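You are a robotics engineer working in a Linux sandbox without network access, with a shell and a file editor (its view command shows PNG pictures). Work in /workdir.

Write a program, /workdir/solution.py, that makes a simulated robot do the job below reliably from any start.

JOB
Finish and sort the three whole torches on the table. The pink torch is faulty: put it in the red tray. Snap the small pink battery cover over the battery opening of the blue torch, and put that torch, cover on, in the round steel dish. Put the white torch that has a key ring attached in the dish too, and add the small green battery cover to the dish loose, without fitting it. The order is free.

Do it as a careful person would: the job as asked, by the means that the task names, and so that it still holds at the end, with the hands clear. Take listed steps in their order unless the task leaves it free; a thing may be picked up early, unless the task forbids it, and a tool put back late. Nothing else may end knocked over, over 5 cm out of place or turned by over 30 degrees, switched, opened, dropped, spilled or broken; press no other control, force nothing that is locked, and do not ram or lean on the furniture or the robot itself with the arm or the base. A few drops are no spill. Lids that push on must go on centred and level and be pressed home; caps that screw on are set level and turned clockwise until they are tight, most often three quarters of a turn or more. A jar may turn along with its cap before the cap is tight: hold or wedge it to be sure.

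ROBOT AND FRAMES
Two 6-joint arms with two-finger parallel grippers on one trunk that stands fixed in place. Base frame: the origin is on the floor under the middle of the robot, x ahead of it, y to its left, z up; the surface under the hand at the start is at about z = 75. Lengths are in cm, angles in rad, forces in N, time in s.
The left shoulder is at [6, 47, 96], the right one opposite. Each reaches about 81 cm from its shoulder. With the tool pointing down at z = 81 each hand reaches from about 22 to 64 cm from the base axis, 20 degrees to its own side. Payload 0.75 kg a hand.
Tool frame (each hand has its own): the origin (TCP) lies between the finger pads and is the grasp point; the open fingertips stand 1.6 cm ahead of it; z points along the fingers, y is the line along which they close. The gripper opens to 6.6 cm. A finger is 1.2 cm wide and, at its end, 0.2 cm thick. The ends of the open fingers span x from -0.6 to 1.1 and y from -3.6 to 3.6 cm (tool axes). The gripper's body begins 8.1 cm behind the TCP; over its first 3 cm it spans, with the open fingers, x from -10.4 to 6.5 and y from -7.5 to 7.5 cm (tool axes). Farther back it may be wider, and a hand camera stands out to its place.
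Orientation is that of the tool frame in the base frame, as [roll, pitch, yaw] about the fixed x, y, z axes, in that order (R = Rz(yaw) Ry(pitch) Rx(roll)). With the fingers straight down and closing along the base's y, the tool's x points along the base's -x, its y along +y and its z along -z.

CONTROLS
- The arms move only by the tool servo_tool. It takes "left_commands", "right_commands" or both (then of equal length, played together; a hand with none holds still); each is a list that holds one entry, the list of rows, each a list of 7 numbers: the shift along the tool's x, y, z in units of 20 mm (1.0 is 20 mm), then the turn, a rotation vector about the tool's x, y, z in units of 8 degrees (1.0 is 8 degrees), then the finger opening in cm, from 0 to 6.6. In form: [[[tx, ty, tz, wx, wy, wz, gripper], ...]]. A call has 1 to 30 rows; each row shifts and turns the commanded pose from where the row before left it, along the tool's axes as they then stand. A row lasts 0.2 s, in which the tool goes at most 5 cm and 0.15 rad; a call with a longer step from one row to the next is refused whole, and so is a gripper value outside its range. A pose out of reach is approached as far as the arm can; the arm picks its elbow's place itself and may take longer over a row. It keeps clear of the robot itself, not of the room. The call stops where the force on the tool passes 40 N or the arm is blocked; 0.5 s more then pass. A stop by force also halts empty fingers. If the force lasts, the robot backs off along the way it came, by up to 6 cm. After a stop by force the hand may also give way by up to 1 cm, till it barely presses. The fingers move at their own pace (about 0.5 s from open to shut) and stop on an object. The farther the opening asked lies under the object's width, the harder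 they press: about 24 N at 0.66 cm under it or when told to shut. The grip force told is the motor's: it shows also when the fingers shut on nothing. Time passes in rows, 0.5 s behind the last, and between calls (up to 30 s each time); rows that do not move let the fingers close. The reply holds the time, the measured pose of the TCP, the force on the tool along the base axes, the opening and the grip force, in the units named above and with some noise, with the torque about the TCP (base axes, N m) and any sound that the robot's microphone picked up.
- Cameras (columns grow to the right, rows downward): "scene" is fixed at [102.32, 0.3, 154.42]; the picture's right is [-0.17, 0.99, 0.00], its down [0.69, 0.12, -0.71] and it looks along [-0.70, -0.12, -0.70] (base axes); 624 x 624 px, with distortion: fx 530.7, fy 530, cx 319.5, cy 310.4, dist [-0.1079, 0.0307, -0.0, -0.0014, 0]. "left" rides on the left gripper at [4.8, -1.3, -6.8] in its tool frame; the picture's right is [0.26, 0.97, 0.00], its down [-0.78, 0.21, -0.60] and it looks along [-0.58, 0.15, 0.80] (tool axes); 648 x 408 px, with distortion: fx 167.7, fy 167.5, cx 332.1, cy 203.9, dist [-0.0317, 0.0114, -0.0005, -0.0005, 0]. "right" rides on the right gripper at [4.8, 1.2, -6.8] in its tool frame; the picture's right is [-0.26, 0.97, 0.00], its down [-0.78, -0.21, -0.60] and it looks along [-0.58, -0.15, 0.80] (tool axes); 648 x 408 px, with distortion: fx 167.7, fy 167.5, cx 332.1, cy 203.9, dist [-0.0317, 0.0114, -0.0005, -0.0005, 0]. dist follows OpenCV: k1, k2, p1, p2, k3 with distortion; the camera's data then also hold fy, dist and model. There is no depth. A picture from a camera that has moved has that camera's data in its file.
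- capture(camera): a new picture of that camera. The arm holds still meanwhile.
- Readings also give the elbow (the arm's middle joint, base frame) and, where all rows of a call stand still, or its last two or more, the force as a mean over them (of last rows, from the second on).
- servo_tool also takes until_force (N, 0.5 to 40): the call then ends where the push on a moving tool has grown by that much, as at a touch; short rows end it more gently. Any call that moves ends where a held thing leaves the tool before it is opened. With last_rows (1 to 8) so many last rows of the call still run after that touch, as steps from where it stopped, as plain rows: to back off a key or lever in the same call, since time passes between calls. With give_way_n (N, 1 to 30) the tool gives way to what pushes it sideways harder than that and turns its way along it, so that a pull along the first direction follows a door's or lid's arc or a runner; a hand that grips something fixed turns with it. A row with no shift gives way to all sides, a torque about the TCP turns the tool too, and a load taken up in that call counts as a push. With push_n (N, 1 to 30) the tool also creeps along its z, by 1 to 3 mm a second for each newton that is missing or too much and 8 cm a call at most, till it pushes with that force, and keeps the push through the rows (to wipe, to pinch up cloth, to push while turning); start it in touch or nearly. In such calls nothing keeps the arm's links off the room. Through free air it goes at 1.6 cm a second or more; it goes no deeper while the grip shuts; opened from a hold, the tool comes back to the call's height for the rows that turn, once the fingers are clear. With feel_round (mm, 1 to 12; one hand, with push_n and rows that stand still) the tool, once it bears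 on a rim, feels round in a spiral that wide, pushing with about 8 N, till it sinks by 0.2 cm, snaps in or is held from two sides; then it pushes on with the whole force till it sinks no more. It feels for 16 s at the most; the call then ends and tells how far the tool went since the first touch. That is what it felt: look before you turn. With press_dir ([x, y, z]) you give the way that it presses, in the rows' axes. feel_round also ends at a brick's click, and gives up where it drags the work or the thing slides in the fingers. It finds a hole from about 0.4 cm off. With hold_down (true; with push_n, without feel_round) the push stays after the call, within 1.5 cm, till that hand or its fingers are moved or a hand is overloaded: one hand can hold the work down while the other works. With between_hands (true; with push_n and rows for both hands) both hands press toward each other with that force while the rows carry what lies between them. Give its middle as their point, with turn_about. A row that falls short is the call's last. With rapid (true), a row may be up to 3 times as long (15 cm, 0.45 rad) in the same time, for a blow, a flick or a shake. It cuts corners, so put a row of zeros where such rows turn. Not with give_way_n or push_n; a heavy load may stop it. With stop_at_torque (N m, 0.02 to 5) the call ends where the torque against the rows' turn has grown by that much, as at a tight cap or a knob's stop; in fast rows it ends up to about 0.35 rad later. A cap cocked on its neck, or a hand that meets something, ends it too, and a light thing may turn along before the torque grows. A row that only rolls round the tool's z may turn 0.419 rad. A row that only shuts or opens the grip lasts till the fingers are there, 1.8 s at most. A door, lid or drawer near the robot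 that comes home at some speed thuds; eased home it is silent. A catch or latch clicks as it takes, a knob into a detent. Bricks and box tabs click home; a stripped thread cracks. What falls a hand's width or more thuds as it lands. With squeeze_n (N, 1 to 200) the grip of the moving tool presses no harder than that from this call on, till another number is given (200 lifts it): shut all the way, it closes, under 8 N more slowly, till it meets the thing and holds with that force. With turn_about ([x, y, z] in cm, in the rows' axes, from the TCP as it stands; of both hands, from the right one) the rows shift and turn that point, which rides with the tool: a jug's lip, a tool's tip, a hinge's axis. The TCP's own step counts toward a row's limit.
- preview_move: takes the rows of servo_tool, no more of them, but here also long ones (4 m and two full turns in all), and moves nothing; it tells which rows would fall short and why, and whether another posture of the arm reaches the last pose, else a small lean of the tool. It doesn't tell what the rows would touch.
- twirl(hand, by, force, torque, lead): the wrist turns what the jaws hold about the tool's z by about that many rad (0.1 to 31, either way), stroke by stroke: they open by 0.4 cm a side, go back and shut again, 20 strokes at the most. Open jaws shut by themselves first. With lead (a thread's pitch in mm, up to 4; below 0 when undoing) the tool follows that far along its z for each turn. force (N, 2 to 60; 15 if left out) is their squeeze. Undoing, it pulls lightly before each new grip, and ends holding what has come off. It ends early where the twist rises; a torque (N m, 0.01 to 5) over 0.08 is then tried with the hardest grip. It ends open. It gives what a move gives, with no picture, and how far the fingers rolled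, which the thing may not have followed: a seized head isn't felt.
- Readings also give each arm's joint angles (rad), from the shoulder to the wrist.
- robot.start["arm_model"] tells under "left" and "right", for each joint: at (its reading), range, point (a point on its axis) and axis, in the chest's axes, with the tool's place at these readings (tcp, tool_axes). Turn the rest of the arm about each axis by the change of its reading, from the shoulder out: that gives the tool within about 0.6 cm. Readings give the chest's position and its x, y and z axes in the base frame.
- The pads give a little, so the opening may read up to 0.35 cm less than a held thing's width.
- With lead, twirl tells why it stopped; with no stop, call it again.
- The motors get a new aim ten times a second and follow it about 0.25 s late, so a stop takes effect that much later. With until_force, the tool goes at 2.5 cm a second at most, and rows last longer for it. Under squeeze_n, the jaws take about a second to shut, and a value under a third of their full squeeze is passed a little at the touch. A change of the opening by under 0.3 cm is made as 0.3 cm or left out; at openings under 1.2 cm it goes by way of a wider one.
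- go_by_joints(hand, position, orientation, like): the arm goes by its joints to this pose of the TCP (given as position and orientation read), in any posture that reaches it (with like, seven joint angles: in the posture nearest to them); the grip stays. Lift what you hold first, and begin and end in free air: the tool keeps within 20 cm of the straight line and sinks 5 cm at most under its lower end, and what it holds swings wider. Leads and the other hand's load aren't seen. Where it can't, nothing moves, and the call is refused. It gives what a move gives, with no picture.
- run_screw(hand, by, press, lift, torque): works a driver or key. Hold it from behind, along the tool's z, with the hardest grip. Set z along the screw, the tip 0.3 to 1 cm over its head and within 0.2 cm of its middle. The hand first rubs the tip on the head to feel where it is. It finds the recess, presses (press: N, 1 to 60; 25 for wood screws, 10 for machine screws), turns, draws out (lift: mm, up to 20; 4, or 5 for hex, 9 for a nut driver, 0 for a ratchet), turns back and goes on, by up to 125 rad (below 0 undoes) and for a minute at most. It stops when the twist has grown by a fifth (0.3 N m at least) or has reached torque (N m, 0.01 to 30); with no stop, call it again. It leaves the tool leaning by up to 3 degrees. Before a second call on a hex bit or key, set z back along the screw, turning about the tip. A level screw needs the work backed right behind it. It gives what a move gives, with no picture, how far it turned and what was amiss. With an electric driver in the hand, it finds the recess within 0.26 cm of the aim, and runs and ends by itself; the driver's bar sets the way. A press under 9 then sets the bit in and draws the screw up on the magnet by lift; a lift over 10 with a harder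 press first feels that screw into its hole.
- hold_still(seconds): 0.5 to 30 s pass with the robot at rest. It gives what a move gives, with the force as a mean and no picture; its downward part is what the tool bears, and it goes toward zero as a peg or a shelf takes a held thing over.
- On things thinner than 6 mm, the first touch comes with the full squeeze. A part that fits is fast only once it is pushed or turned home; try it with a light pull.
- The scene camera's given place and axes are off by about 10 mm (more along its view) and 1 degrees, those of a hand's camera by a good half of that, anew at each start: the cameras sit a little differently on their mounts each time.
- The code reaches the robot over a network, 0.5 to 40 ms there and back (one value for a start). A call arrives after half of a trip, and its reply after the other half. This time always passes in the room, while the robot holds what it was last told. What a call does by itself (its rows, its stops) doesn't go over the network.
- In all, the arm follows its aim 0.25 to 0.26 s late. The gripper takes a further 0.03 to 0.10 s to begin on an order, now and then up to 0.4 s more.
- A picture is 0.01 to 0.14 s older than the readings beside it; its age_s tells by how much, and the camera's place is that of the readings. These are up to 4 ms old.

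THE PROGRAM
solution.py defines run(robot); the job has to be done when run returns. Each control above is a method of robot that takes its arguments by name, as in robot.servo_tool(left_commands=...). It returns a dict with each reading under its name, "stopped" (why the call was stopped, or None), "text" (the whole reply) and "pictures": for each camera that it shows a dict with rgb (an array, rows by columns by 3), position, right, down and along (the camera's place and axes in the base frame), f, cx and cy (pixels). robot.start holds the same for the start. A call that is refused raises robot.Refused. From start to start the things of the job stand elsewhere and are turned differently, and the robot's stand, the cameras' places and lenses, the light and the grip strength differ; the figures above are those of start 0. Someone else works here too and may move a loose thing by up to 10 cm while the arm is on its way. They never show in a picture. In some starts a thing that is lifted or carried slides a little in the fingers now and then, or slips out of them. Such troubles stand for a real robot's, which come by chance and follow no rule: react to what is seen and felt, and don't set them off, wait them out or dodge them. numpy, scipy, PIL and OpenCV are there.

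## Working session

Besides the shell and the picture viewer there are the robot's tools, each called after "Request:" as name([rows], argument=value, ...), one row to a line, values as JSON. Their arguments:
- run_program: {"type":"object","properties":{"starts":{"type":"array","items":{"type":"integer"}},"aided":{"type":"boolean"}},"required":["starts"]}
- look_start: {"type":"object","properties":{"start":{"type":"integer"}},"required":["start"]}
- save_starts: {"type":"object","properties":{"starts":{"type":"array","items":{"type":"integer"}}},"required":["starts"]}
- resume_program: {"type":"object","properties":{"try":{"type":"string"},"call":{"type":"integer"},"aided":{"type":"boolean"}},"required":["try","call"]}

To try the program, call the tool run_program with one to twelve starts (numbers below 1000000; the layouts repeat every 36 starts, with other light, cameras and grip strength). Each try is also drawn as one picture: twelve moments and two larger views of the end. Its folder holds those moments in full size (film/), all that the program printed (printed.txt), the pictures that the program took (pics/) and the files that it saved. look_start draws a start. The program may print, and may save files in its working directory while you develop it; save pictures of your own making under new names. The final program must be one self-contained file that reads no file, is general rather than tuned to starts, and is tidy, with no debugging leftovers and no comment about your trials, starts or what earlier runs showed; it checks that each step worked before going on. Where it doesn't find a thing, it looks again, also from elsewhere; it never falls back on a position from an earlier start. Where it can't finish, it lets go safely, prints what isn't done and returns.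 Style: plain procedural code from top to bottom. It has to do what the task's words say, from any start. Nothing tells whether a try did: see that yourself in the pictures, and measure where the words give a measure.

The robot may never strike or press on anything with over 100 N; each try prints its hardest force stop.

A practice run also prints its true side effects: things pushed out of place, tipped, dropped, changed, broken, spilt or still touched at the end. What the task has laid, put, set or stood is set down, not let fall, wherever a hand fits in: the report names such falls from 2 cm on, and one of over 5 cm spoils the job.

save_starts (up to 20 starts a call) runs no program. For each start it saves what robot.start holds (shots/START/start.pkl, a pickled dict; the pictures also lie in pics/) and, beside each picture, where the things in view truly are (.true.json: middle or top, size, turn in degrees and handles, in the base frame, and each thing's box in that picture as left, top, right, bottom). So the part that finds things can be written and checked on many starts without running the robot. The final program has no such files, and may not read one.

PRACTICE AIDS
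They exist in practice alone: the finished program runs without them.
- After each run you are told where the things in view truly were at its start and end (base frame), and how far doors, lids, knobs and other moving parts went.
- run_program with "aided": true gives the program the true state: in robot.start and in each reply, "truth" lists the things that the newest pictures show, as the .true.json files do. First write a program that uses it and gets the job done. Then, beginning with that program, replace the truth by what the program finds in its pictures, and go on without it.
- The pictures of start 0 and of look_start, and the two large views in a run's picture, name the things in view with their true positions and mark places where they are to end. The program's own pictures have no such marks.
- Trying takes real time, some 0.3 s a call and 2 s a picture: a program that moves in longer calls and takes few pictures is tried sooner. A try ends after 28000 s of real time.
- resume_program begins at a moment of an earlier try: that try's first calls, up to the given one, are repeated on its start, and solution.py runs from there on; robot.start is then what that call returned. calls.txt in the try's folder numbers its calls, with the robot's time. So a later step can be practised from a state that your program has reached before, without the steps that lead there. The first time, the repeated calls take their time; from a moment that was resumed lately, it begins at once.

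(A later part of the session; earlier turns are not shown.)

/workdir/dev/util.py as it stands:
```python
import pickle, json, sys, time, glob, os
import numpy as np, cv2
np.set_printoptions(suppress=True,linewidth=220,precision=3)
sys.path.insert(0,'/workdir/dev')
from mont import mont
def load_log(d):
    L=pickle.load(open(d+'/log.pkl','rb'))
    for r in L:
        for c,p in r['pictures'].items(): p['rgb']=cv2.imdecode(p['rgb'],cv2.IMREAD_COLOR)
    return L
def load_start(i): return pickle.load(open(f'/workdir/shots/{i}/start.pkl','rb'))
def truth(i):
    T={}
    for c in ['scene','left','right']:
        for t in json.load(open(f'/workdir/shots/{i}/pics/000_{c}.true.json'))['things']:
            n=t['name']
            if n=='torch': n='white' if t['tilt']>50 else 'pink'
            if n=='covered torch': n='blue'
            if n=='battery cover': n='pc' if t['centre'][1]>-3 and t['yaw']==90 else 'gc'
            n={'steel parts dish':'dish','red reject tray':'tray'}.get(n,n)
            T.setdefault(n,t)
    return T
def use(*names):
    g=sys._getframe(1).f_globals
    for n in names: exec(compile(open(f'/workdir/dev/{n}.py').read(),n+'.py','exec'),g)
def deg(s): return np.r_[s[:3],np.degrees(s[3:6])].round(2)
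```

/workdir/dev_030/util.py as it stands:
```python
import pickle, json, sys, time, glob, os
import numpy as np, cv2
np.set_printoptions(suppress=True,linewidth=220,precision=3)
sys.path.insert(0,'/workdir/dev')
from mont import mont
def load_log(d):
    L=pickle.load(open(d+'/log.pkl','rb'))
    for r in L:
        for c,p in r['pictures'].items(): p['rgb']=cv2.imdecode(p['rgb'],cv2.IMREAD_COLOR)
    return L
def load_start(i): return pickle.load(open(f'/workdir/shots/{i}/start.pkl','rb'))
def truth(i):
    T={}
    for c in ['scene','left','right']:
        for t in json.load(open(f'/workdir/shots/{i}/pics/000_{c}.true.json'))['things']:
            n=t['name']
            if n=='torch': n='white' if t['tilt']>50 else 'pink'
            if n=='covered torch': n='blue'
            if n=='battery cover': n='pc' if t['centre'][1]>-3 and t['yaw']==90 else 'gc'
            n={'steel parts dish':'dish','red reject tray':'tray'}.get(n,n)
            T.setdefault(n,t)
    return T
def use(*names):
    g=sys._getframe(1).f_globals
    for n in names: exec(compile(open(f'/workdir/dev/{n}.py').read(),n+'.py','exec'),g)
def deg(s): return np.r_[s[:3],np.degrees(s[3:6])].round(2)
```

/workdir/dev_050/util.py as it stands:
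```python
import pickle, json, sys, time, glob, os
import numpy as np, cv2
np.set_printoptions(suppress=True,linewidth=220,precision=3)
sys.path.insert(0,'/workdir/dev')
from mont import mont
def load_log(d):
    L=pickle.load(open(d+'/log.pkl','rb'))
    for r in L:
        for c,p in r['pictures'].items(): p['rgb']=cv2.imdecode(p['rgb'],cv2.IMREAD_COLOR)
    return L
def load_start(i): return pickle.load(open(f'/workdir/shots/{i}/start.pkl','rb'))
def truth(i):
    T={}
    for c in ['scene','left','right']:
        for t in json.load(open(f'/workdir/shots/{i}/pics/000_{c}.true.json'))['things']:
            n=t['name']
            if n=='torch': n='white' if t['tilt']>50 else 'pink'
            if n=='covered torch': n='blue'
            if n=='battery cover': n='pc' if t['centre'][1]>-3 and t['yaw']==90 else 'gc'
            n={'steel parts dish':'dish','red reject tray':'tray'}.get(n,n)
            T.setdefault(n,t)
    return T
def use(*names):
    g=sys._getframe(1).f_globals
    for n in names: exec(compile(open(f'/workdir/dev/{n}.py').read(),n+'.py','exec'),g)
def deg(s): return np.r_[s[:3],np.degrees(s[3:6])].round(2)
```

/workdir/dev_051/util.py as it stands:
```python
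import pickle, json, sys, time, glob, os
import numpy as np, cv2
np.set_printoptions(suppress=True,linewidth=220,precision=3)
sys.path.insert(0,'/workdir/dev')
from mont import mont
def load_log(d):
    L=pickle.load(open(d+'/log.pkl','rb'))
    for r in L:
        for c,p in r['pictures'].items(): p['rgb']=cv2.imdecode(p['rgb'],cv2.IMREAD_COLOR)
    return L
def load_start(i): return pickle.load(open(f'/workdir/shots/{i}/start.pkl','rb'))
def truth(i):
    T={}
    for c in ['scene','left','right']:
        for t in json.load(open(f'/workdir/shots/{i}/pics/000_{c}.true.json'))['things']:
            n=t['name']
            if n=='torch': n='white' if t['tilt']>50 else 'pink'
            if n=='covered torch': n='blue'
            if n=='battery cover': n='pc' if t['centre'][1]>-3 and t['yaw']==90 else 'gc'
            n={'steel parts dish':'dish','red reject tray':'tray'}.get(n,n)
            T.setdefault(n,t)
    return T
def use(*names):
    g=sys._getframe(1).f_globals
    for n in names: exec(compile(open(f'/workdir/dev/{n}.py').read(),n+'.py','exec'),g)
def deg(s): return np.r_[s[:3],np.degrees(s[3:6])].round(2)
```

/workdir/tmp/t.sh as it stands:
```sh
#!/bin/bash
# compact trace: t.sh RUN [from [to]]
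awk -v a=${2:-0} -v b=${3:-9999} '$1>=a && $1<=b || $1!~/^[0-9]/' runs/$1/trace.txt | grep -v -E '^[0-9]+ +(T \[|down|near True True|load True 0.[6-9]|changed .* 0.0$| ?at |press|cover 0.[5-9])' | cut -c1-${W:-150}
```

Request:
run_program(starts=[5,6,7,8,9,10])

```text
start 5: the program ran to its end; ended at 516 s after 270 calls; force stops 0; side effects: none; picture: runs/052_start5/film.png
truly, at the start (base frame, cm): torch middle [45.6, -5.5, 76.5], turned -179.0 degrees; red reject tray middle [31.3, 23.2, 76.7], turned 168.0 degrees; covered torch middle [25.7, -4.7, 76.5], turned -99.0 degrees; steel parts dish middle [39.9, -19.5, 76.7], turned 26.0 degrees; battery cover middle [25.2, -20.5, 75.2], turned 40.0 degrees; torch middle [59.9, -32.9, 76.2], turned -69.0 degrees; battery cover middle [30.0, 0.0, 75.2], turned 90.0 degrees; mating upper half middle [52.0, 3.8, 75.7], turned 41.0 degrees; lower shell middle [53.5, -0.1, 75.7], turned 71.0 degrees; light module middle [53.4, -6.1, 75.7], turned -131.0 degrees; mating upper half middle [58.0, -0.7, 75.7], turned -166.0 degrees; mating upper half middle [59.9, 3.5, 75.5], turned 161.0 degrees; light module middle [53.1, -12.0, 75.5], turned -96.0 degrees; light module middle [56.6, -7.7, 75.7], turned -106.0 degrees; mating upper half middle [59.1, -3.7, 75.9], turned 112.0 degrees; mating upper half middle [63.5, 2.8, 77.5], turned 119.0 degrees
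truly, at the end (base frame, cm): torch middle [29.1, 25.2, 76.6], turned -42.0 degrees; red reject tray middle [29.2, 25.7, 76.7], turned 161.0 degrees; covered torch middle [40.8, -20.5, 76.8], turned 41.0 degrees; steel parts dish middle [39.9, -19.5, 76.7], turned 26.0 degrees; torch middle [39.2, -18.1, 76.7], turned 36.0 degrees; press ram middle [54.0, 37.0, 91.0], slid to -0.0 (shut 0.0, open 5.2); battery cover middle [39.4, -20.1, 78.2], turned 42.0 degrees; hair tie middle [61.7, -46.2, 81.1], turned 90.0 degrees; tuck box lid middle [62.0, -47.0, 80.4], turned to -0.0 degrees (shut 0.0, open 150.0); module switch middle [53.0, -13.2, 76.3], slid to -0.0 (shut 0.0, open 0.0); tuck box middle [61.7, -47.0, 77.7], turned 90.0 degrees; index card middle [46.0, -67.0, 75.1], turned 90.0 degrees; light module middle [53.1, -12.0, 75.5], turned -96.0 degrees; light module middle [57.0, -15.9, 75.5], turned -80.0 degrees
truly, parts that move: press lever turns from 0 (shut) to 100 (open) degrees: -0 at the start, -0 to -0 on the way, -0 at the end; press ram slides from 0 (shut) to 52 (open) mm: -0 at the start, -0 to -0 on the way, -0 at the end; tuck box lid turns from 0 (shut) to 150 (open) degrees: -0 at the start, -0 to -0 on the way, -0 at the end; screwdriver direction slider slides from 0 (shut) to 7 (open) mm: 0 at the start, 0 to 0 on the way, 0 at the end; screwdriver run key slides from 0 (shut) to 2 (open) mm: -0 at the start, -0 to -0 on the way, -0 at the end; torch button slides from 0 (shut) to 1 (open) mm: -0 at the start, -0 to -0 on the way, -0 at the end; module switch slides from 0 (shut) to 0 (open) mm: -0 at the start, -0 to -0 on the way, -0 at the end

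start 6: the program ran to its end; ended at 834 s after 312 calls; force stops 0; side effects: none; picture: runs/052_start6/film.png
truly, at the start (base frame, cm): torch middle [42.4, -2.0, 76.5], turned -31.0 degrees; red reject tray middle [39.8, 24.6, 76.7], turned -28.0 degrees; covered torch middle [26.7, 1.2, 76.5], turned -16.0 degrees; steel parts dish middle [50.5, -24.6, 76.7], turned 79.0 degrees; battery cover middle [38.0, -17.8, 75.2], turned -100.0 degrees; torch middle [65.0, -32.9, 76.2], turned -69.0 degrees; battery cover middle [35.0, 0.0, 75.2], turned 90.0 degrees; mating upper half middle [57.0, 3.8, 75.7], turned 41.0 degrees; lower shell middle [58.5, -0.1, 75.7], turned 71.0 degrees; light module middle [58.4, -6.1, 75.7], turned -131.0 degrees; press lever middle [53.9, 41.2, 100.2], turned to -0.0 degrees (shut 0.0, open 100.0); press ram middle [59.0, 37.0, 91.0], slid to -0.0 (shut 0.0, open 5.2); mating upper half middle [63.0, -0.6, 75.7], turned -166.0 degrees; mating upper half middle [64.9, 3.5, 75.5], turned 161.0 degrees; light module middle [58.1, -11.9, 75.5], turned -96.0 degrees; light module middle [61.6, -7.7, 75.7], turned -106.0 degrees
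truly, at the end (base frame, cm): torch middle [40.1, 22.1, 76.6], turned -3.0 degrees; red reject tray middle [39.8, 24.6, 76.7], turned -28.0 degrees; covered torch middle [31.6, -2.3, 78.2], turned -134.0 degrees; steel parts dish middle [50.5, -24.6, 76.7], turned 79.0 degrees; battery cover middle [50.6, -23.1, 75.6], turned -170.0 degrees; torch middle [49.8, -22.4, 77.0], turned 12.0 degrees; press lever middle [53.9, 41.2, 100.2], turned to -0.0 degrees (shut 0.0, open 100.0); press ram middle [59.0, 37.0, 91.0], slid to -0.0 (shut 0.0, open 5.2); screw jar middle [46.0, 56.0, 78.0], turned 90.0 degrees; battery cover middle [35.8, 6.0, 75.2], turned 74.0 degrees; hair tie middle [66.7, -46.2, 81.1], turned 90.0 degrees; tuck box lid middle [67.0, -47.0, 80.4], turned to -0.0 degrees (shut 0.0, open 150.0)
truly, parts that move: press lever turns from 0 (shut) to 100 (open) degrees: -0 at the start, -0 to -0 on the way, -0 at the end; press ram slides from 0 (shut) to 52 (open) mm: -0 at the start, -0 to -0 on the way, -0 at the end; screwdriver direction slider slides from 0 (shut) to 7 (open) mm: 0 at the start, 0 to 0 on the way, 0 at the end; screwdriver run key slides from 0 (shut) to 2 (open) mm: -0 at the start, -0 to -0 on the way, -0 at the end; tuck box lid turns from 0 (shut) to 150 (open) degrees: -0 at the start, -0 to -0 on the way, -0 at the end; torch button slides from 0 (shut) to 1 (open) mm: -0 at the start, -0 to -0 on the way, -0 at the end
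Not done: the pink cover is not on the blue torch.
Not done: the blue torch is not in the dish.

start 7: the program ran to its end; ended at 583 s after 294 calls; force stops 0; side effects: none; picture: runs/052_start7/film.png
truly, at the start (base frame, cm): torch middle [40.0, -0.7, 76.5], turned -109.0 degrees; red reject tray middle [26.3, 26.4, 76.7], turned -47.0 degrees; covered torch middle [25.8, -19.2, 76.5], turned 4.0 degrees; steel parts dish middle [37.9, -17.0, 76.7], turned -161.0 degrees; battery cover middle [33.2, -27.7, 75.2], turned -134.0 degrees; torch middle [59.9, -27.9, 76.2], turned -69.0 degrees; battery cover middle [30.0, 5.0, 75.2], turned 90.0 degrees; hair tie middle [61.7, -41.2, 81.1], turned 90.0 degrees; tuck box lid middle [62.0, -42.0, 80.4], turned to -0.0 degrees (shut 0.0, open 150.0); index card middle [46.0, -62.0, 75.1], turned 90.0 degrees; tuck box middle [61.7, -42.0, 77.7], turned 90.0 degrees; sponge middle [59.5, -61.0, 76.6]; mating upper half middle [52.0, 8.8, 75.7], turned 41.0 degrees; lower shell middle [53.5, 4.9, 75.7], turned 71.0 degrees; tumbler lid middle [73.7, -36.6, 92.5], turned 90.0 degrees; light module middle [53.4, -1.1, 75.7], turned -131.0 degrees
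truly, at the end (base frame, cm): torch middle [27.9, 27.7, 76.6], turned -76.0 degrees; red reject tray middle [26.3, 26.4, 76.7], turned -48.0 degrees; covered torch middle [39.9, -18.1, 77.0], turned 59.0 degrees; steel parts dish middle [37.7, -16.7, 76.7], turned -164.0 degrees; battery cover middle [41.4, -16.8, 75.6], turned -96.0 degrees; torch middle [38.4, -15.7, 76.6], turned 50.0 degrees; press lever middle [48.9, 46.2, 100.2], turned to -0.0 degrees (shut 0.0, open 100.0); press ram middle [54.0, 42.0, 91.0], slid to -0.0 (shut 0.0, open 5.2); battery cover middle [39.5, -18.9, 78.8], turned 57.0 degrees; hair tie middle [61.7, -41.2, 81.1], turned 90.0 degrees; index card middle [46.0, -62.0, 75.1], turned 90.0 degrees; tuck box lid middle [62.0, -42.0, 80.4], turned to -0.0 degrees (shut 0.0, open 150.0); microfibre cloth middle [24.8, -71.3, 75.3], its own corners [[35.6, -81.5, 75.3], [35.1, -61.1, 75.3], [14.5, -61.5, 75.3], [15.0, -81.9, 75.4]], 100% lying open; tuck box middle [61.7, -42.0, 77.7], turned 90.0 degrees; mating upper half middle [52.0, 8.8, 75.7], turned 41.0 degrees
truly, parts that move: tuck box lid turns from 0 (shut) to 150 (open) degrees: -0 at the start, -0 to -0 on the way, -0 at the end; press lever turns from 0 (shut) to 100 (open) degrees: -0 at the start, -0 to -0 on the way, -0 at the end; press ram slides from 0 (shut) to 52 (open) mm: -0 at the start, -0 to -0 on the way, -0 at the end; screwdriver run key slides from 0 (shut) to 2 (open) mm: -0 at the start, -0 to -0 on the way, -0 at the end; screwdriver direction slider slides from 0 (shut) to 7 (open) mm: 0 at the start, 0 to 0 on the way, 0 at the end; module switch slides from 0 (shut) to 0 (open) mm: -0 at the start, -0 to -0 on the way, -0 at the end; torch button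 slides from 0 (shut) to 1 (open) mm: -0 at the start, -0 to -0 on the way, -0 at the end

start 8: the program ran to its end; ended at 808 s after 382 calls; force stops 0; side effects: none; picture: runs/052_start8/film.png
truly, at the start (base frame, cm): torch middle [42.1, 8.3, 76.5], turned 111.0 degrees; red reject tray middle [35.3, 32.2, 76.7], turned 95.0 degrees; covered torch middle [22.9, -1.1, 76.5], turned 20.0 degrees; steel parts dish middle [40.3, -9.6, 76.7], turned 71.0 degrees; battery cover middle [30.0, -37.7, 75.2], turned 2.0 degrees; torch middle [59.9, -27.9, 76.2], turned -69.0 degrees; battery cover middle [30.0, 5.0, 75.2], turned 90.0 degrees; mating upper half middle [52.0, 8.8, 75.7], turned 41.0 degrees; lower shell middle [53.5, 4.9, 75.7], turned 71.0 degrees; light module middle [53.4, -1.1, 75.7], turned -131.0 degrees; mating upper half middle [58.0, 4.3, 75.7], turned -166.0 degrees; light module middle [53.1, -7.0, 75.5], turned -96.0 degrees; light module middle [56.6, -2.7, 75.7], turned -106.0 degrees; mating upper half middle [59.9, 8.5, 75.5], turned 161.0 degrees; mating upper half middle [59.1, 1.3, 75.9], turned 112.0 degrees; light module middle [57.3, -5.5, 75.7], turned 59.0 degrees
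truly, at the end (base frame, cm): torch middle [35.7, 34.8, 76.6], turned 174.0 degrees; red reject tray middle [35.3, 32.2, 76.7], turned 94.0 degrees; covered torch middle [42.3, -10.7, 76.9], turned 88.0 degrees; steel parts dish middle [40.3, -9.6, 76.7], turned 71.0 degrees; battery cover middle [39.3, -14.2, 77.1], turned 25.0 degrees; torch middle [39.2, -8.2, 77.0], turned -110.0 degrees; press lever middle [48.9, 46.2, 100.2], turned to -0.0 degrees (shut 0.0, open 100.0); press ram middle [54.0, 42.0, 91.0], slid to -0.0 (shut 0.0, open 5.2); battery cover middle [41.8, -11.4, 78.7], turned 91.0 degrees; screw jar middle [41.0, 61.0, 78.0], turned 90.0 degrees; hair tie middle [61.7, -41.2, 81.1], turned 90.0 degrees; index card middle [46.0, -62.0, 75.1], turned 90.0 degrees; tuck box lid middle [62.0, -42.0, 80.4], turned to -0.0 degrees (shut 0.0, open 150.0); tuck box middle [61.7, -42.0, 77.7], turned 90.0 degrees; microfibre cloth middle [24.8, -71.3, 75.3], its own corners [[35.6, -81.5, 75.3], [35.1, -61.1, 75.3], [14.5, -61.5, 75.3], [15.0, -81.9, 75.4]], 100% lying open; mating upper half middle [52.0, 8.8, 75.7], turned 41.0 degrees
truly, parts that move: press lever turns from 0 (shut) to 100 (open) degrees: -0 at the start, -0 to -0 on the way, -0 at the end; press ram slides from 0 (shut) to 52 (open) mm: -0 at the start, -0 to -0 on the way, -0 at the end; screwdriver direction slider slides from 0 (shut) to 7 (open) mm: 0 at the start, 0 to 0 on the way, 0 at the end; screwdriver run key slides from 0 (shut) to 2 (open) mm: -0 at the start, -0 to -0 on the way, -0 at the end; tuck box lid turns from 0 (shut) to 150 (open) degrees: -0 at the start, -0 to -0 on the way, -0 at the end; torch button slides from 0 (shut) to 1 (open) mm: -0 at the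 start, -0 to -0 on the way, -0 at the end; module switch slides from 0 (shut) to 0 (open) mm: -0 at the start, -0 to -0 on the way, -0 at the end
Not done: the green cover is not in the dish.

start 9: the program ran to its end; ended at 1635 s after 652 calls; force stops 0; side effects: none; picture: runs/052_start9/film.png
truly, at the start (base frame, cm): torch middle [43.5, 10.0, 76.5], turned 60.0 degrees; red reject tray middle [38.0, 25.3, 76.7], turned 36.0 degrees; covered torch middle [36.8, -16.9, 76.5], turned 109.0 degrees; steel parts dish middle [50.3, -19.1, 76.7], turned -76.0 degrees; battery cover middle [26.9, -25.1, 75.2], turned -110.0 degrees; torch middle [64.9, -27.9, 76.2], turned -69.0 degrees; battery cover middle [35.0, 5.0, 75.2], turned 90.0 degrees; mating upper half middle [57.0, 8.8, 75.7], turned 41.0 degrees; lower shell middle [58.5, 4.9, 75.7], turned 71.0 degrees; light module middle [58.4, -1.1, 75.7], turned -131.0 degrees; mating upper half middle [63.0, 4.4, 75.7], turned -166.0 degrees; light module middle [58.1, -6.9, 75.5], turned -96.0 degrees; press lever middle [53.9, 46.2, 100.2], turned to -0.0 degrees (shut 0.0, open 100.0); light module middle [61.6, -2.7, 75.7], turned -106.0 degrees; mating upper half middle [64.9, 8.5, 75.5], turned 161.0 degrees; mating upper half middle [64.1, 1.4, 75.9], turned 112.0 degrees
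truly, at the end (base frame, cm): torch middle [39.1, 27.1, 76.6], turned 139.0 degrees; red reject tray middle [38.0, 25.3, 76.7], turned 36.0 degrees; covered torch middle [31.9, -2.2, 78.2], turned 144.0 degrees; steel parts dish middle [50.3, -19.1, 76.7], turned -76.0 degrees; battery cover middle [51.1, -20.3, 75.6], turned -157.0 degrees; torch middle [50.1, -17.9, 76.8], turned -152.0 degrees; press ram middle [59.0, 42.0, 91.0], slid to -0.0 (shut 0.0, open 5.2); microfibre cloth middle [29.8, -71.3, 75.3], its own corners [[40.7, -81.5, 75.3], [40.2, -61.0, 75.3], [19.6, -61.5, 75.3], [20.1, -81.9, 75.4]], 100% lying open; index card middle [51.0, -62.0, 75.1], turned 90.0 degrees; battery cover middle [39.9, 1.7, 75.2], turned 180.0 degrees; hair tie middle [66.7, -41.2, 81.1], turned 90.0 degrees
truly, parts that move: press lever turns from 0 (shut) to 100 (open) degrees: -0 at the start, -0 to -0 on the way, -0 at the end; press ram slides from 0 (shut) to 52 (open) mm: -0 at the start, -0 to -0 on the way, -0 at the end; screwdriver direction slider slides from 0 (shut) to 7 (open) mm: 0 at the start, 0 to 0 on the way, 0 at the end; screwdriver run key slides from 0 (shut) to 2 (open) mm: -0 at the start, -0 to -0 on the way, -0 at the end; tuck box lid turns from 0 (shut) to 150 (open) degrees: -0 at the start, -0 to -0 on the way, -0 at the end; torch button slides from 0 (shut) to 1 (open) mm: -0 at the start, -0 to -0 on the way, -0 at the end
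Not done: the pink cover is not on the blue torch.
Not done: the blue torch is not in the dish.

start 10: the program ran to its end; ended at 697 s after 348 calls; force stops 2, the hardest at 40 N; side effects: none; picture: runs/052_start10/film.png
truly, at the start (base frame, cm): torch middle [48.9, 16.7, 76.5], turned -113.0 degrees; red reject tray middle [28.2, 13.0, 76.7], turned -1.0 degrees; covered torch middle [40.4, 4.0, 76.5], turned -76.0 degrees; steel parts dish middle [44.2, -8.5, 76.7], turned -82.0 degrees; battery cover middle [26.5, -7.7, 75.2], turned -135.0 degrees; torch middle [64.9, -22.9, 76.2], turned -69.0 degrees; battery cover middle [35.0, 10.0, 75.2], turned 90.0 degrees; light module middle [58.1, -1.9, 75.5], turned -96.0 degrees; mating upper half middle [57.0, 13.8, 75.7], turned 41.0 degrees; light module middle [62.0, -5.9, 75.5], turned -80.0 degrees; light module middle [58.4, 3.9, 75.7], turned -131.0 degrees; press lever middle [53.9, 51.2, 100.2], turned to -0.0 degrees (shut 0.0, open 100.0); lower shell middle [58.5, 9.9, 75.7], turned 71.0 degrees; light module middle [62.3, -0.5, 75.7], turned 59.0 degrees; light module middle [61.6, 2.3, 75.7], turned -106.0 degrees; light module middle [67.7, -10.7, 75.7], turned -17.0 degrees
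truly, at the end (base frame, cm): torch middle [29.6, 11.7, 76.6], turned -80.0 degrees; red reject tray middle [26.4, 10.0, 76.7], turned 8.0 degrees; covered torch middle [45.8, -10.1, 76.9], turned 56.0 degrees; steel parts dish middle [44.2, -8.5, 76.7], turned -82.0 degrees; battery cover middle [43.2, -6.7, 75.6], turned 159.0 degrees; torch middle [43.2, -7.5, 76.8], turned 30.0 degrees; microfibre cloth middle [29.8, -66.3, 75.3], its own corners [[40.7, -76.5, 75.3], [40.2, -56.0, 75.3], [19.6, -56.5, 75.3], [20.1, -76.9, 75.4]], 100% lying open; index card middle [51.0, -57.0, 75.1], turned 90.0 degrees; battery cover middle [45.0, -10.4, 78.7], turned 57.0 degrees; hair tie middle [66.7, -36.2, 81.1], turned 90.0 degrees; tuck box lid middle [67.0, -37.0, 80.4], turned to -0.0 degrees (shut 0.0, open 150.0)
truly, parts that move: press lever turns from 0 (shut) to 100 (open) degrees: -0 at the start, -0 to -0 on the way, -0 at the end; tuck box lid turns from 0 (shut) to 150 (open) degrees: -0 at the start, -0 to -0 on the way, -0 at the end; screwdriver direction slider slides from 0 (shut) to 7 (open) mm: 0 at the start, 0 to 0 on the way, 0 at the end; press ram slides from 0 (shut) to 52 (open) mm: -0 at the start, -0 to -0 on the way, -0 at the end; torch button slides from 0 (shut) to 1 (open) mm: -0 at the start, -0 to -0 on the way, -0 at the end
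```

```bash
cd /workdir; grep -h calibrate runs/052*/trace.txt | tr '\n' ';'; grep -h "real time" runs/052*/trace.txt; W=170 tmp/t.sh 052_start6 100
```

```text
7 calibrate left 1.0;19 calibrate right 0.89;7 calibrate left 1.0;19 calibrate right 0.88;7 calibrate left 1.0;19 calibrate right 0.86;7 calibrate left 1.0;19 calibrate right 0.86;7 calibrate left 1.0;19 calibrate right 0.88;7 calibrate left 1.0;19 calibrate right 0.88;348 real time 519
270 real time 398
312 real time 653
294 real time 450
382 real time 571
652 real time 1076
110   changed dish 25.3
110   sight dish 0.82 <[ 50.79 -24.41  75.  ] [ -0.   1. -12.]>
110   sight white torch
110   changed green cover 7.1
110   sight green cover
110   changed dish 25.4
110 SORTED white torch True True
110 reach pink cover 100.0 0.4
113 confirm pink cover 0.93 True <[35.16 -0.02 74.99] [ 0. -2. 90.]>
113 pick left pink cover [-12.     0.   -11.46] 1 1.27
118  hollow 0.009
123  shut 1.1 1.27 [-0.1  -0.   -0.06 -0.   -0.2  -0.  ]
123 set down pink cover <[36.  6. 75.] [ 0.  0. 75.]>
134 reach pink cover 0.8 0.2
134 reach blue torch 100.0 0.4
136 confirm blue torch 0.9 True <[26.93  1.24 76.5 ] [  0.   7. -16.]>
136 pick left blue torch [  0.     0.   126.05] -1 2.6
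144  shut 2.46 2.6 [ 0.04  0.    0.02 -0.    0.   -0.  ]
144 set down blue torch <[32.  -2.  76.5] [ 0.  7. 90.]>
156   sight blue torch 0.85 <[33.45 -2.01 76.2 ] [ 97.   1. 111.]>
156 reach blue torch 0.8 0.4
159 confirm blue torch 0.81 True <[33.63 -2.12 76.2 ] [ 97.   0. 110.]>
159 pick right blue torch [ 24.     0.   -63.03] 1 3.27
166  shut 3.01 3.27 [ 0.06 -0.   -0.05 -0.    0.2   0.  ]
166 set down blue torch <[32.   -2.   78.15] [150.  90.   0.]>
170  load True 0.2 [ 0.2  -0.1   0.08 -0.   -0.8  -5.6 ]
174  load False 0.25 [-0.09 -0.25  0.06 -0.   -0.8  -6.5 ]
180 confirm blue torch 0.71 True <[31.75 -2.4  78.23] [ 52.  90. -76.]>
180 reach blue torch 1.9 100.0
184 confirm blue torch 0.56 True <[31.77 -2.38 78.23] [-64.  90. 169.]>
187   sight blue torch 0.83 <[31.76 -2.29 78.15] [  -6.   88. -137.]> 0.62 [28.01 -0.96]
187 reach blue torch 2.3 100.0
190 confirm blue torch 0.56 True <[31.79 -2.35 78.15] [ -25.   89. -152.]>
193   sight blue torch 0.84 <[31.77 -2.3  78.15] [  -2.   88. -133.]> 0.62 [28.01 -0.97]
195   sight blue torch
197   sight blue torch 0.58 <[63.39 35.03 76.2 ] [97. -0. 90.]>
198   sight blue torch
200   sight blue torch 0.64 <[31.83 -2.35 78.15] [  15.   89. -113.]>
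204   sight blue torch
206   sight blue torch
207   sight blue torch
209   sight blue torch 0.68 <[31.81 -2.31 78.15] [108.  90. -22.]>
212   sight blue torch 0.83 <[31.76 -2.29 78.15] [  -6.   88. -137.]> 0.61 [27.99 -0.96]
212   changed pink cover 7.5
212   sight pink cover 0.92 <[35.85  6.12 75.  ] [-0.  1. 76.]>
212 SORTED blue torch False False
212 reach pink cover 0.8 0.2
213   sight blue torch 0.84 <[31.77 -2.3  78.15] [  -2.   88. -134.]> 0.64 [28.04 -0.94]
215   sight blue torch
217   sight blue torch 0.61 <[63.37 35.03 76.2 ] [97. -0. 90.]>
218   sight blue torch
220   sight blue torch 0.65 <[31.82 -2.35 78.15] [  11.   89. -116.]>
224   sight blue torch
226   sight blue torch
227   sight blue torch
229   sight blue torch 0.68 <[31.81 -2.33 78.15] [114.  89. -15.]>
232   sight blue torch 0.82 <[31.76 -2.3  78.15] [  -4.   88. -136.]> 0.63 [28.01 -0.97]
232 SORTED blue torch False False
232 reach pink cover 0.8 0.2
233   sight blue torch 0.84 <[31.77 -2.3  78.15] [  -0.   88. -132.]> 0.61 [27.99 -0.96]
235   sight blue torch
237   sight blue torch 0.62 <[63.36 35.02 76.2 ] [97. -0. 90.]>
238   sight blue torch
240   sight blue torch 0.65 <[31.84 -2.36 78.15] [  26.   88. -103.]>
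244   sight blue torch
246   sight blue torch
247   sight blue torch
249   sight blue torch 0.66 <[31.81 -2.32 78.15] [131.  89.   2.]>
252   sight blue torch 0.83 <[31.76 -2.29 78.15] [  -6.   88. -138.]> 0.63 [28.   -0.96]
252 SORTED blue torch False False
252 reach pink cover 0.8 0.2
253   sight blue torch 0.83 <[31.77 -2.3  78.15] [  -5.   88. -137.]> 0.62 [27.99 -0.96]
255   sight blue torch
257   sight blue torch 0.62 <[63.34 35.04 76.2 ] [97. -0. 89.]> 0.57 [68.61 12.78]
258   sight blue torch
260   sight blue torch 0.65 <[31.83 -2.36 78.15] [  17.   88. -110.]>
264   sight blue torch
266   sight blue torch
267   sight blue torch
269   sight blue torch 0.68 <[31.81 -2.31 78.15] [ 99.  90. -31.]>
272   sight blue torch 0.84 <[31.76 -2.29 78.15] [  -6.   88. -138.]> 0.61 [27.98 -0.96]
272 SORTED blue torch False False
272 reach pink cover 0.8 0.2
273   sight blue torch 0.82 <[31.77 -2.29 78.15] [  -4.   88. -136.]> 0.63 [28.   -0.96]
275   sight blue torch
277   sight blue torch 0.59 <[63.37 35.02 76.2 ] [97. -0. 90.]>
278   sight blue torch
280   sight blue torch 0.65 <[31.83 -2.35 78.15] [   5.   89. -121.]>
284   sight blue torch
286   sight blue torch
287   sight blue torch
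289   sight blue torch 0.68 <[31.81 -2.31 78.15] [116.  89. -12.]>
292   sight blue torch 0.83 <[31.76 -2.29 78.15] [  -5.   88. -137.]> 0.62 [28.   -0.97]
292 SORTED blue torch False False
292 reach pink cover 0.8 0.2
293   sight blue torch 0.84 <[31.76 -2.3  78.15] [  -4.   88. -136.]> 0.62 [28.   -0.94]
295   sight blue torch
297   sight blue torch 0.61 <[63.38 35.02 76.2 ] [97. -0. 90.]>
298   sight blue torch
300   sight blue torch 0.65 <[31.83 -2.36 78.15] [  14.   89. -113.]>
304   sight blue torch
306   sight blue torch
307   sight blue torch
309   sight blue torch 0.69 <[31.81 -2.33 78.15] [ 91.  89. -37.]>
312   sight blue torch 0.84 <[31.77 -2.3  78.15] [  -2.   88. -135.]> 0.62 [27.99 -0.96]
312 SORTED blue torch False False
312 real time 653
```

```bash
cd /workdir; cat tmp/v.py; awk '$1>=156 && $1<=192' runs/052_start6/trace.txt; python tmp/v.py 052_start6 3 159 164 170 174 180 184
```

```text
import sys,glob; sys.path.insert(0,'/workdir/dev')
from util import *
# usage: v.py rundir cols call[:x0,y0,w] ...   (call index as in trace)
d=glob.glob('runs/'+sys.argv[1]+'*')[0]; L=pickle.load(open(d+'/log.pkl','rb')); ims=[]
for a in sys.argv[3:]:
    n,*c=a.split(':'); r=L[int(n)]
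    for cam,p in r['pictures'].items():
        i=cv2.imdecode(p['rgb'],cv2.IMREAD_COLOR)[...,::-1].copy()
        if c:
            x,y,w=map(int,c[0].split(',')); i=cv2.copyMakeBorder(i,400,400,400,400,0)[y+400-w//2:y+400+w//2,x+400-w//2:x+400+w//2]; i=cv2.resize(i,(420,420),interpolation=cv2.INTER_CUBIC)
        cv2.putText(i,f'{n} {cam}',(2,14),0,0.5,(0,255,255),1); ims.append(i)
mont(ims,int(sys.argv[2]))
156   sight blue torch 0.85 <[33.45 -2.01 76.2 ] [ 97.   1. 111.]>
156 reach blue torch 0.8 0.4
159 confirm blue torch 0.81 True <[33.63 -2.12 76.2 ] [ 97.   0. 110.]>
159 pick right blue torch [ 24.     0.   -63.03] 1 3.27
162  near True True 0.7 <[33.64 -2.12 76.2 ] [ 97.   0. 111.]>
164  near True True 0.59 <[33.64 -2.11 76.18] [ 97.   1. 111.]>
165  at [-0.06  0.01  0.07  0.1   0.2  -0.3 ]
166  shut 3.01 3.27 [ 0.06 -0.   -0.05 -0.    0.2   0.  ]
166 set down blue torch <[32.   -2.   78.15] [150.  90.   0.]>
170  load True 0.2 [ 0.2  -0.1   0.08 -0.   -0.8  -5.6 ]
174  load False 0.25 [-0.09 -0.25  0.06 -0.   -0.8  -6.5 ]
180 confirm blue torch 0.71 True <[31.75 -2.4  78.23] [ 52.  90. -76.]>
180 reach blue torch 1.9 100.0
184 confirm blue torch 0.56 True <[31.77 -2.38 78.23] [-64.  90. 169.]>
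187   sight blue torch 0.83 <[31.76 -2.29 78.15] [  -6.   88. -137.]> 0.62 [28.01 -0.96]
187 reach blue torch 2.3 100.0
190 confirm blue torch 0.56 True <[31.79 -2.35 78.15] [ -25.   89. -152.]>
```

View /workdir/tmp/m.png

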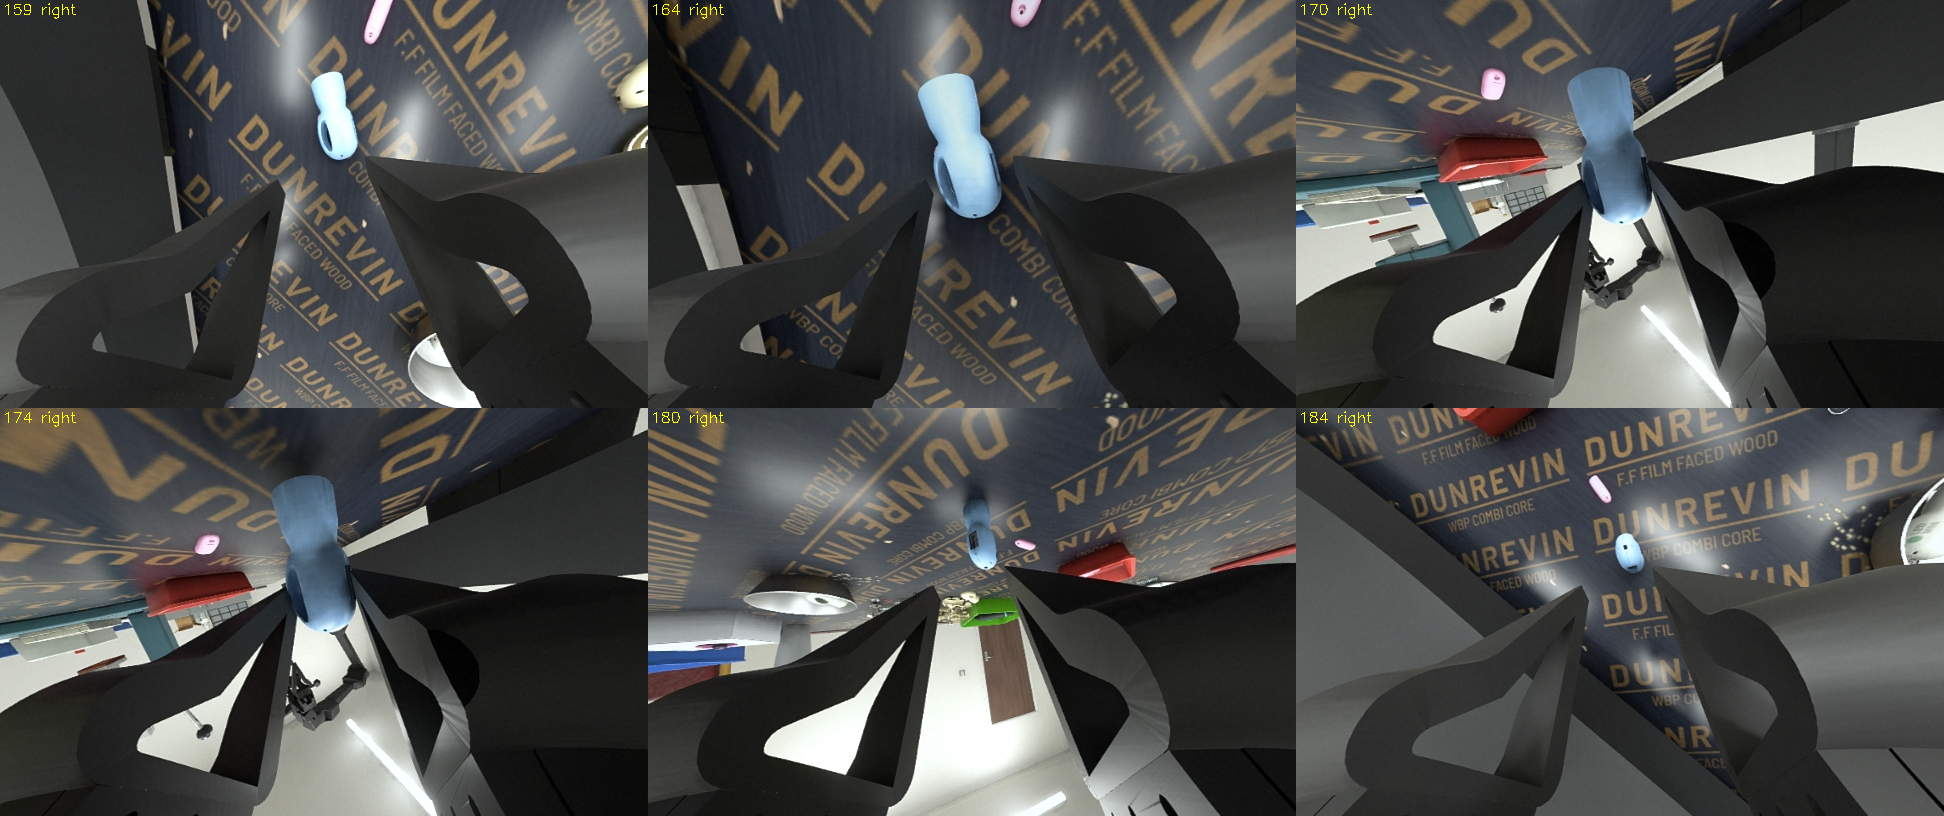

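```bash
cd /workdir; W=150 tmp/t.sh 052_start9 100 330 | grep -v -E "sight [a-z]+ [a-z]+$"
```

```text
110   changed dish 20.2
110   sight dish 0.88 <[ 50.45 -18.77  75.  ] [-0.  1. -1.]>
110   changed green cover 7.7
110   changed dish 20.2
110 SORTED white torch True True
110 reach pink cover 0.8 0.3
110 reach blue torch 0.8 0.1
112 confirm blue torch 0.87 True <[ 37.02 -16.68  76.49] [  0.   7. 109.]>
112 pick right blue torch [ 24.     0.   -63.03] 1 2.36
122  shut 2.18 2.36 [ 0.02 -0.    0.02  0.    0.    0.  ]
122 set down blue torch <[32.   -4.   78.15] [30. 90.  0.]>
129  load False 0.61 [ 0.03  0.01  0.05 -0.3  -0.9   0.5 ]
134 confirm blue torch 0.99 True <[32.14 -3.94 78.18] [155.  90. 125.]>
134 pick right blue torch [ 40.     0.   -63.03] 1 2.36
142  shut 2.16 2.36 [ 0.01  0.    0.02 -0.   -0.2  -0.  ]
143  window 0.42461395
159 confirm pink cover 0.95 True <[35.17  5.04 74.99] [-0. -1. 90.]>
159 pick left pink cover [-24.     0.   -11.46] -1 1.27
165  hollow 0.0
170  shut 1.1 1.27 [-0.13  0.   -0.13 -0.   -0.2  -0.  ]
171 !! stopped in row 7 (left hand): the held thing left the tool; the commanded pose is now the measured one
171 lost pink cover 0.0
176   sight pink cover 0.92 <[35.73  7.28 75.  ] [  0.   2. 165.]>
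176 set down blue torch <[32.   -2.   78.15] [-150.   90.    0.]>
179  load True 0.46 [ 0.03 -0.01  0.01  0.7  -0.   -0.  ]
183  load True 0.45 [ 0.03 -0.02 -0.01 -0.   -0.2   0.  ]
191   sight blue torch 0.84 <[31.85 -1.99 78.15] [ -9.  89. 143.]>
191   changed pink cover 7.2
191   sight pink cover 0.92 <[35.73  7.28 75.  ] [  0.   2. 165.]>
191 SORTED blue torch False False
191 reach pink cover 0.7 0.4
194 confirm blue torch 0.65 True <[31.93 -2.   78.15] [-25.  90. 122.]>
194 pick right blue torch [ 40.     0.   -63.03] 1 2.36
204   sight blue torch 0.84 <[31.85 -1.99 78.15] [ -9.  89. 143.]>
207 confirm blue torch 0.66 True <[31.95 -2.   78.15] [  1.  89. 148.]>
207 pick right blue torch [ 40.     0.   -63.03] 1 2.36
217   sight blue torch 0.83 <[31.84 -1.99 78.15] [-12.  89. 138.]>
220 confirm blue torch 0.69 True <[31.94 -2.   78.14] [ -3.  90. 145.]>
220 pick right blue torch [ 40.     0.   -63.03] 1 2.36
230   sight blue torch 0.84 <[31.85 -1.99 78.15] [ -7.  89. 145.]>
233 confirm blue torch 0.67 True <[31.95 -1.99 78.14] [-35.  90. 113.]>
233 pick right blue torch [ 40.     0.   -63.03] 1 2.36
243   sight blue torch 0.84 <[31.85 -1.99 78.15] [ -8.  89. 144.]>
246 confirm blue torch 0.66 True <[31.94 -2.   78.14] [ -6.  90. 141.]>
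246 pick right blue torch [ 40.     0.   -63.03] 1 2.36
256   sight blue torch 0.84 <[31.86 -1.99 78.15] [ -8.  89. 145.]>
259 confirm blue torch 0.63 True <[31.95 -2.   78.14] [-38.  89. 110.]>
259 pick right blue torch [ 40.     0.   -63.03] 1 2.36
269   sight blue torch 0.84 <[31.86 -1.99 78.15] [ -8.  89. 144.]>
269 SORTED blue torch False False
269 reach pink cover 0.7 0.4
272 confirm blue torch 0.64 True <[31.96 -2.01 78.14] [ -6.  89. 141.]>
272 pick right blue torch [ 40.     0.   -63.03] 1 2.36
282   sight blue torch 0.84 <[31.85 -1.99 78.15] [ -7.  89. 145.]>
285 confirm blue torch 0.65 True <[31.92 -1.99 78.15] [ -5.  89. 142.]>
285 pick right blue torch [ 40.     0.   -63.03] 1 2.36
295   sight blue torch 0.84 <[31.86 -1.99 78.15] [ -7.  89. 146.]>
298 confirm blue torch 0.67 True <[31.97 -2.02 78.14] [-44.  90. 104.]>
298 pick right blue torch [ 40.     0.   -63.03] 1 2.36
308   sight blue torch 0.84 <[31.85 -1.99 78.15] [ -8.  89. 144.]>
311 confirm blue torch 0.67 True <[31.94 -1.99 78.15] [ -3.  89. 144.]>
311 pick right blue torch [ 40.     0.   -63.03] 1 2.36
321   sight blue torch 0.84 <[31.85 -1.99 78.15] [ -8.  89. 144.]>
324 confirm blue torch 0.66 True <[31.92 -1.99 78.14] [  1.  89. 149.]>
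324 pick right blue torch [ 40.     0.   -63.03] 1 2.36
```

```bash
cd /workdir; W=150 tmp/t.sh 052_start8 0 400 | grep -v -E "sight [a-z]+ [a-z]+$" | head -90
```

```text
7 calibrate left 1.0
19 calibrate right 0.88
26 map 7
27   sight dish 0.78 <[40.48 -9.65 75.  ] [-0.  1. -1.]>
27   sight tray 0.87 <[35.48 32.05 75.  ] [ 0. -1. 95.]>
27   sight pink torch 0.9 <[42.25  8.37 76.5 ] [  0.   8. 112.]>
27   sight white torch 0.84 <[ 60.   -27.71  76.2 ] [-97.  -0. -67.]> 0.65 [52.42  7.85] 0.55 [67.73  5.06]
27   sight blue torch 0.87 <[22.76 -0.84 76.2 ] [98.  0. 18.]> 0.56 [64.58 16.87]
27   sight pink cover 0.92 <[30.2   5.14 75.  ] [  0.  -0. -89.]>
27   sight green cover 0.93 <[ 30.2  -37.46  75.  ] [-0. -1.  2.]>
27 reach pink torch 0.3 0.3
30 confirm pink torch 0.85 True <[42.31  8.21 76.49] [ -0.   7. 111.]>
30 pick left pink torch [  0.     0.   137.51] 1 2.6
40  shut 2.46 2.6 [-0.14  0.   -0.11  0.   -0.3  -0.  ]
40 put in pink torch <[33.29 33.32 77.71] [180.   0. 150.]>
42   stands tray 0.61 [ 0.06 -0.03]
54   changed tray 23.1
54   sight tray 0.8 <[35.48 32.09 75.  ] [ 1. -0. 95.]>
54   sight pink torch 0.86 <[35.49 35.24 76.2 ] [ 98.   1. 172.]>
54   changed tray 23.4
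54 SORTED pink torch True True
54 reach green cover 0.3 0.3
56 confirm green cover 0.91 True <[ 30.31 -37.47  74.98] [0. 1. 1.]>
56 pick right green cover [  0.     0.   -11.46] -1 1.27
62  hollow 0.0
67  shut 1.11 1.27 [ 0.03 -0.   -0.11  0.    0.1  -0.  ]
67 put in green cover <[40.21 -9.93 77.33] [ 180.    9. -135.]>
68 !! stopped in row 27 (right hand): the held thing left the tool; the commanded pose is now the measured one
68 lost green cover 0.0
73   changed dish 0.2
73   changed dish 0.2
73 SORTED green cover False False
78   sight green cover 0.59 <[60.18 19.67 75.  ] [-0. -0. 48.]> 0.59 [60.18 19.67]
79   sight green cover 0.58 <[65.97 14.74 75.  ] [  -0.   -0. -121.]> 0.56 [ 39.04 -17.86]
93 SORTED green cover False False
99   sight green cover 0.56 <[65.94 14.62 75.  ] [ 0.  0. 63.]> 0.56 [ 39.22 -18.08]
113 SORTED green cover False False
113 reach white torch 0.4 0.4
116 confirm white torch 0.74 True <[ 60.03 -27.76  76.2 ] [-97.  -0. -67.]>
116 pick right white torch [  0.     8.   137.51] 1 2.76
126  shut 2.46 2.76 [-0.01 -0.   -0.23  0.    0.    0.  ]
126 put in white torch <[ 38.5  -10.97  77.59] [ 180.    0. -120.]>
128   stands dish 0.56 [-0.07  0.09]
138   changed dish 15.8
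138   sight dish 0.77 <[40.49 -9.64 75.  ] [ 0.  1. -1.]>
138   sight white torch 0.56 <[67.74  5.06 76.5 ] [   0.    7. -173.]>
138   changed dish 15.8
138 SORTED white torch True True
138 reach pink cover 100.0 0.2
141 confirm pink cover 0.93 True <[30.25  4.91 74.99] [ 0. -1. 90.]>
141 pick left pink cover [  0.     0.   -11.46] 1 1.27
147  hollow 0.006
151  shut 1.08 1.27 [ 0.01 -0.   -0.04 -0.    0.1  -0.  ]
151 set down pink cover <[32.  4. 75.] [ 0.  0. 90.]>
161 reach pink cover 0.8 0.3
161 reach blue torch 100.0 0.4
163 confirm blue torch 0.9 True <[23.21 -1.1  76.51] [ 0.  7. 20.]>
163 pick left blue torch [-15.     0.   130.55] -1 2.6
173  shut 2.43 2.6 [-0.13 -0.   -0.08  0.   -0.2  -0.  ]
173 set down blue torch <[40.   6.  76.5] [-0.  7. 45.]>
187   sight blue torch 0.86 <[39.99  6.53 76.2 ] [98.  0. 44.]> 0.56 [64.57 16.88]
187 reach blue torch 0.4 0.1
190 confirm blue torch 0.91 True <[40.13  6.04 76.49] [ 1.  7. 45.]>
190 pick right blue torch [ 24.     0.   -63.03] 1 2.36
199  shut 2.19 2.36 [-0.12  0.    0.09 -0.   -0.1   0.  ]
199 set down blue torch <[28.   -8.   78.15] [60. 90.  0.]>
206  load True 0.58 [ 0.05 -0.05  0.15 -9.3  -0.9  -0.8 ]
213 confirm blue torch 0.96 True <[28.   -8.08 78.23] [163.  89. 103.]>
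213 pick right blue torch [ 40.     0.   -63.03] 1 2.36
223  shut 2.16 2.36 [ 0.01  0.   -0.02 -0.   -0.    0.  ]
224  window 0.54663193
237 confirm pink cover 0.94 True <[31.94  3.97 74.99] [-0. -0. 89.]>
237 pick left pink cover [-24.     0.   -11.46] -1 1.27
243  hollow 0.0
248  shut 1.08 1.27 [-0.17  0.   -0.02 -0.   -0.3   0.  ]
250 STATE ahead
278  cover 1.0 [0.04 0.   0.   0.   0.   0.  ] [ 0.15  0.04 -0.   -0.   -0.    2.7 ]
304 !! heard: snap
308 put in blue torch <[ 42.36 -12.68  79.25] [165. -21. 108.]>
310   stands dish 0.69 [0.02 0.05]
322   changed dish 31.4
322   sight dish 0.75 <[40.49 -9.65 75.  ] [ 0.  1. -1.]>
322   changed white torch 19.8
322   sight white torch 0.66 <[52.42  7.86 76.5 ] [ 0.  7. 46.]> 0.59 [38.96 -7.88]
322   sight blue torch 0.59 <[42.11 -9.83 76.5 ] [-1.  7. 85.]> 0.58 [64.65 16.78]
322   changed dish 31.4
322 SORTED blue torch True True
327   sight green cover 0.64 <[66.27 15.9  75.  ] [  0.  -0. -99.]>
328   sight green cover 0.62 <[66.3  15.86 75.  ] [  0.  -0. -95.]>
342   sight green cover 0.55 <[ 37.35 -11.65  75.  ] [  0.   0. 129.]>
```

```bash
cd /workdir; awk '$1>=189 && $1<=206' runs/052_start9/trace.txt; python tmp/v.py 052_start9 3 134 138 140 194 198 200 199 139 137; cp tmp/m.png tmp/m1.png;  python tmp/v.py 052_start8 3 73:300,370,200 79 322:300,370,200 138:300,370,200; sed -n 60,75p runs/052_start8/calls.txt | cut -c1-200
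```

```text
191   changed dish 0.0
191   changed tray 0.0
191   changed pink torch 0.0
191   changed white torch 0.0
191   sight blue torch 0.84 <[31.85 -1.99 78.15] [ -9.  89. 143.]>
191   changed pink cover 7.2
191   sight pink cover 0.92 <[35.73  7.28 75.  ] [  0.   2. 165.]>
191   changed green cover 0.0
191 SORTED blue torch False False
191 reach pink cover 0.7 0.4
194 confirm blue torch 0.65 True <[31.93 -2.   78.15] [-25.  90. 122.]>
194 pick right blue torch [ 40.     0.   -63.03] 1 2.36
197  near True True 0.8 <[31.95 -2.02 78.14] [ -3.  90. 145.]>
200  near True True 0.28 <[31.91 -2.01 78.12] [-10.  90. 138.]>
204   sight blue torch 0.84 <[31.85 -1.99 78.15] [ -9.  89. 143.]>
60 144.7 s servo_tool
61 146.2 s servo_tool
62 146.2 s capture
63 148.4 s servo_tool
64 149.9 s servo_tool
65 151.4 s servo_tool
66 152.9 s servo_tool
67 154.2 s servo_tool
68 161.0 s servo_tool
69 162.3 s servo_tool
70 164.8 s servo_tool
71 171.4 s servo_tool
72 172.9 s servo_tool
73 172.9 s capture
74 174.1 s capture
75 178.6 s servo_tool
```

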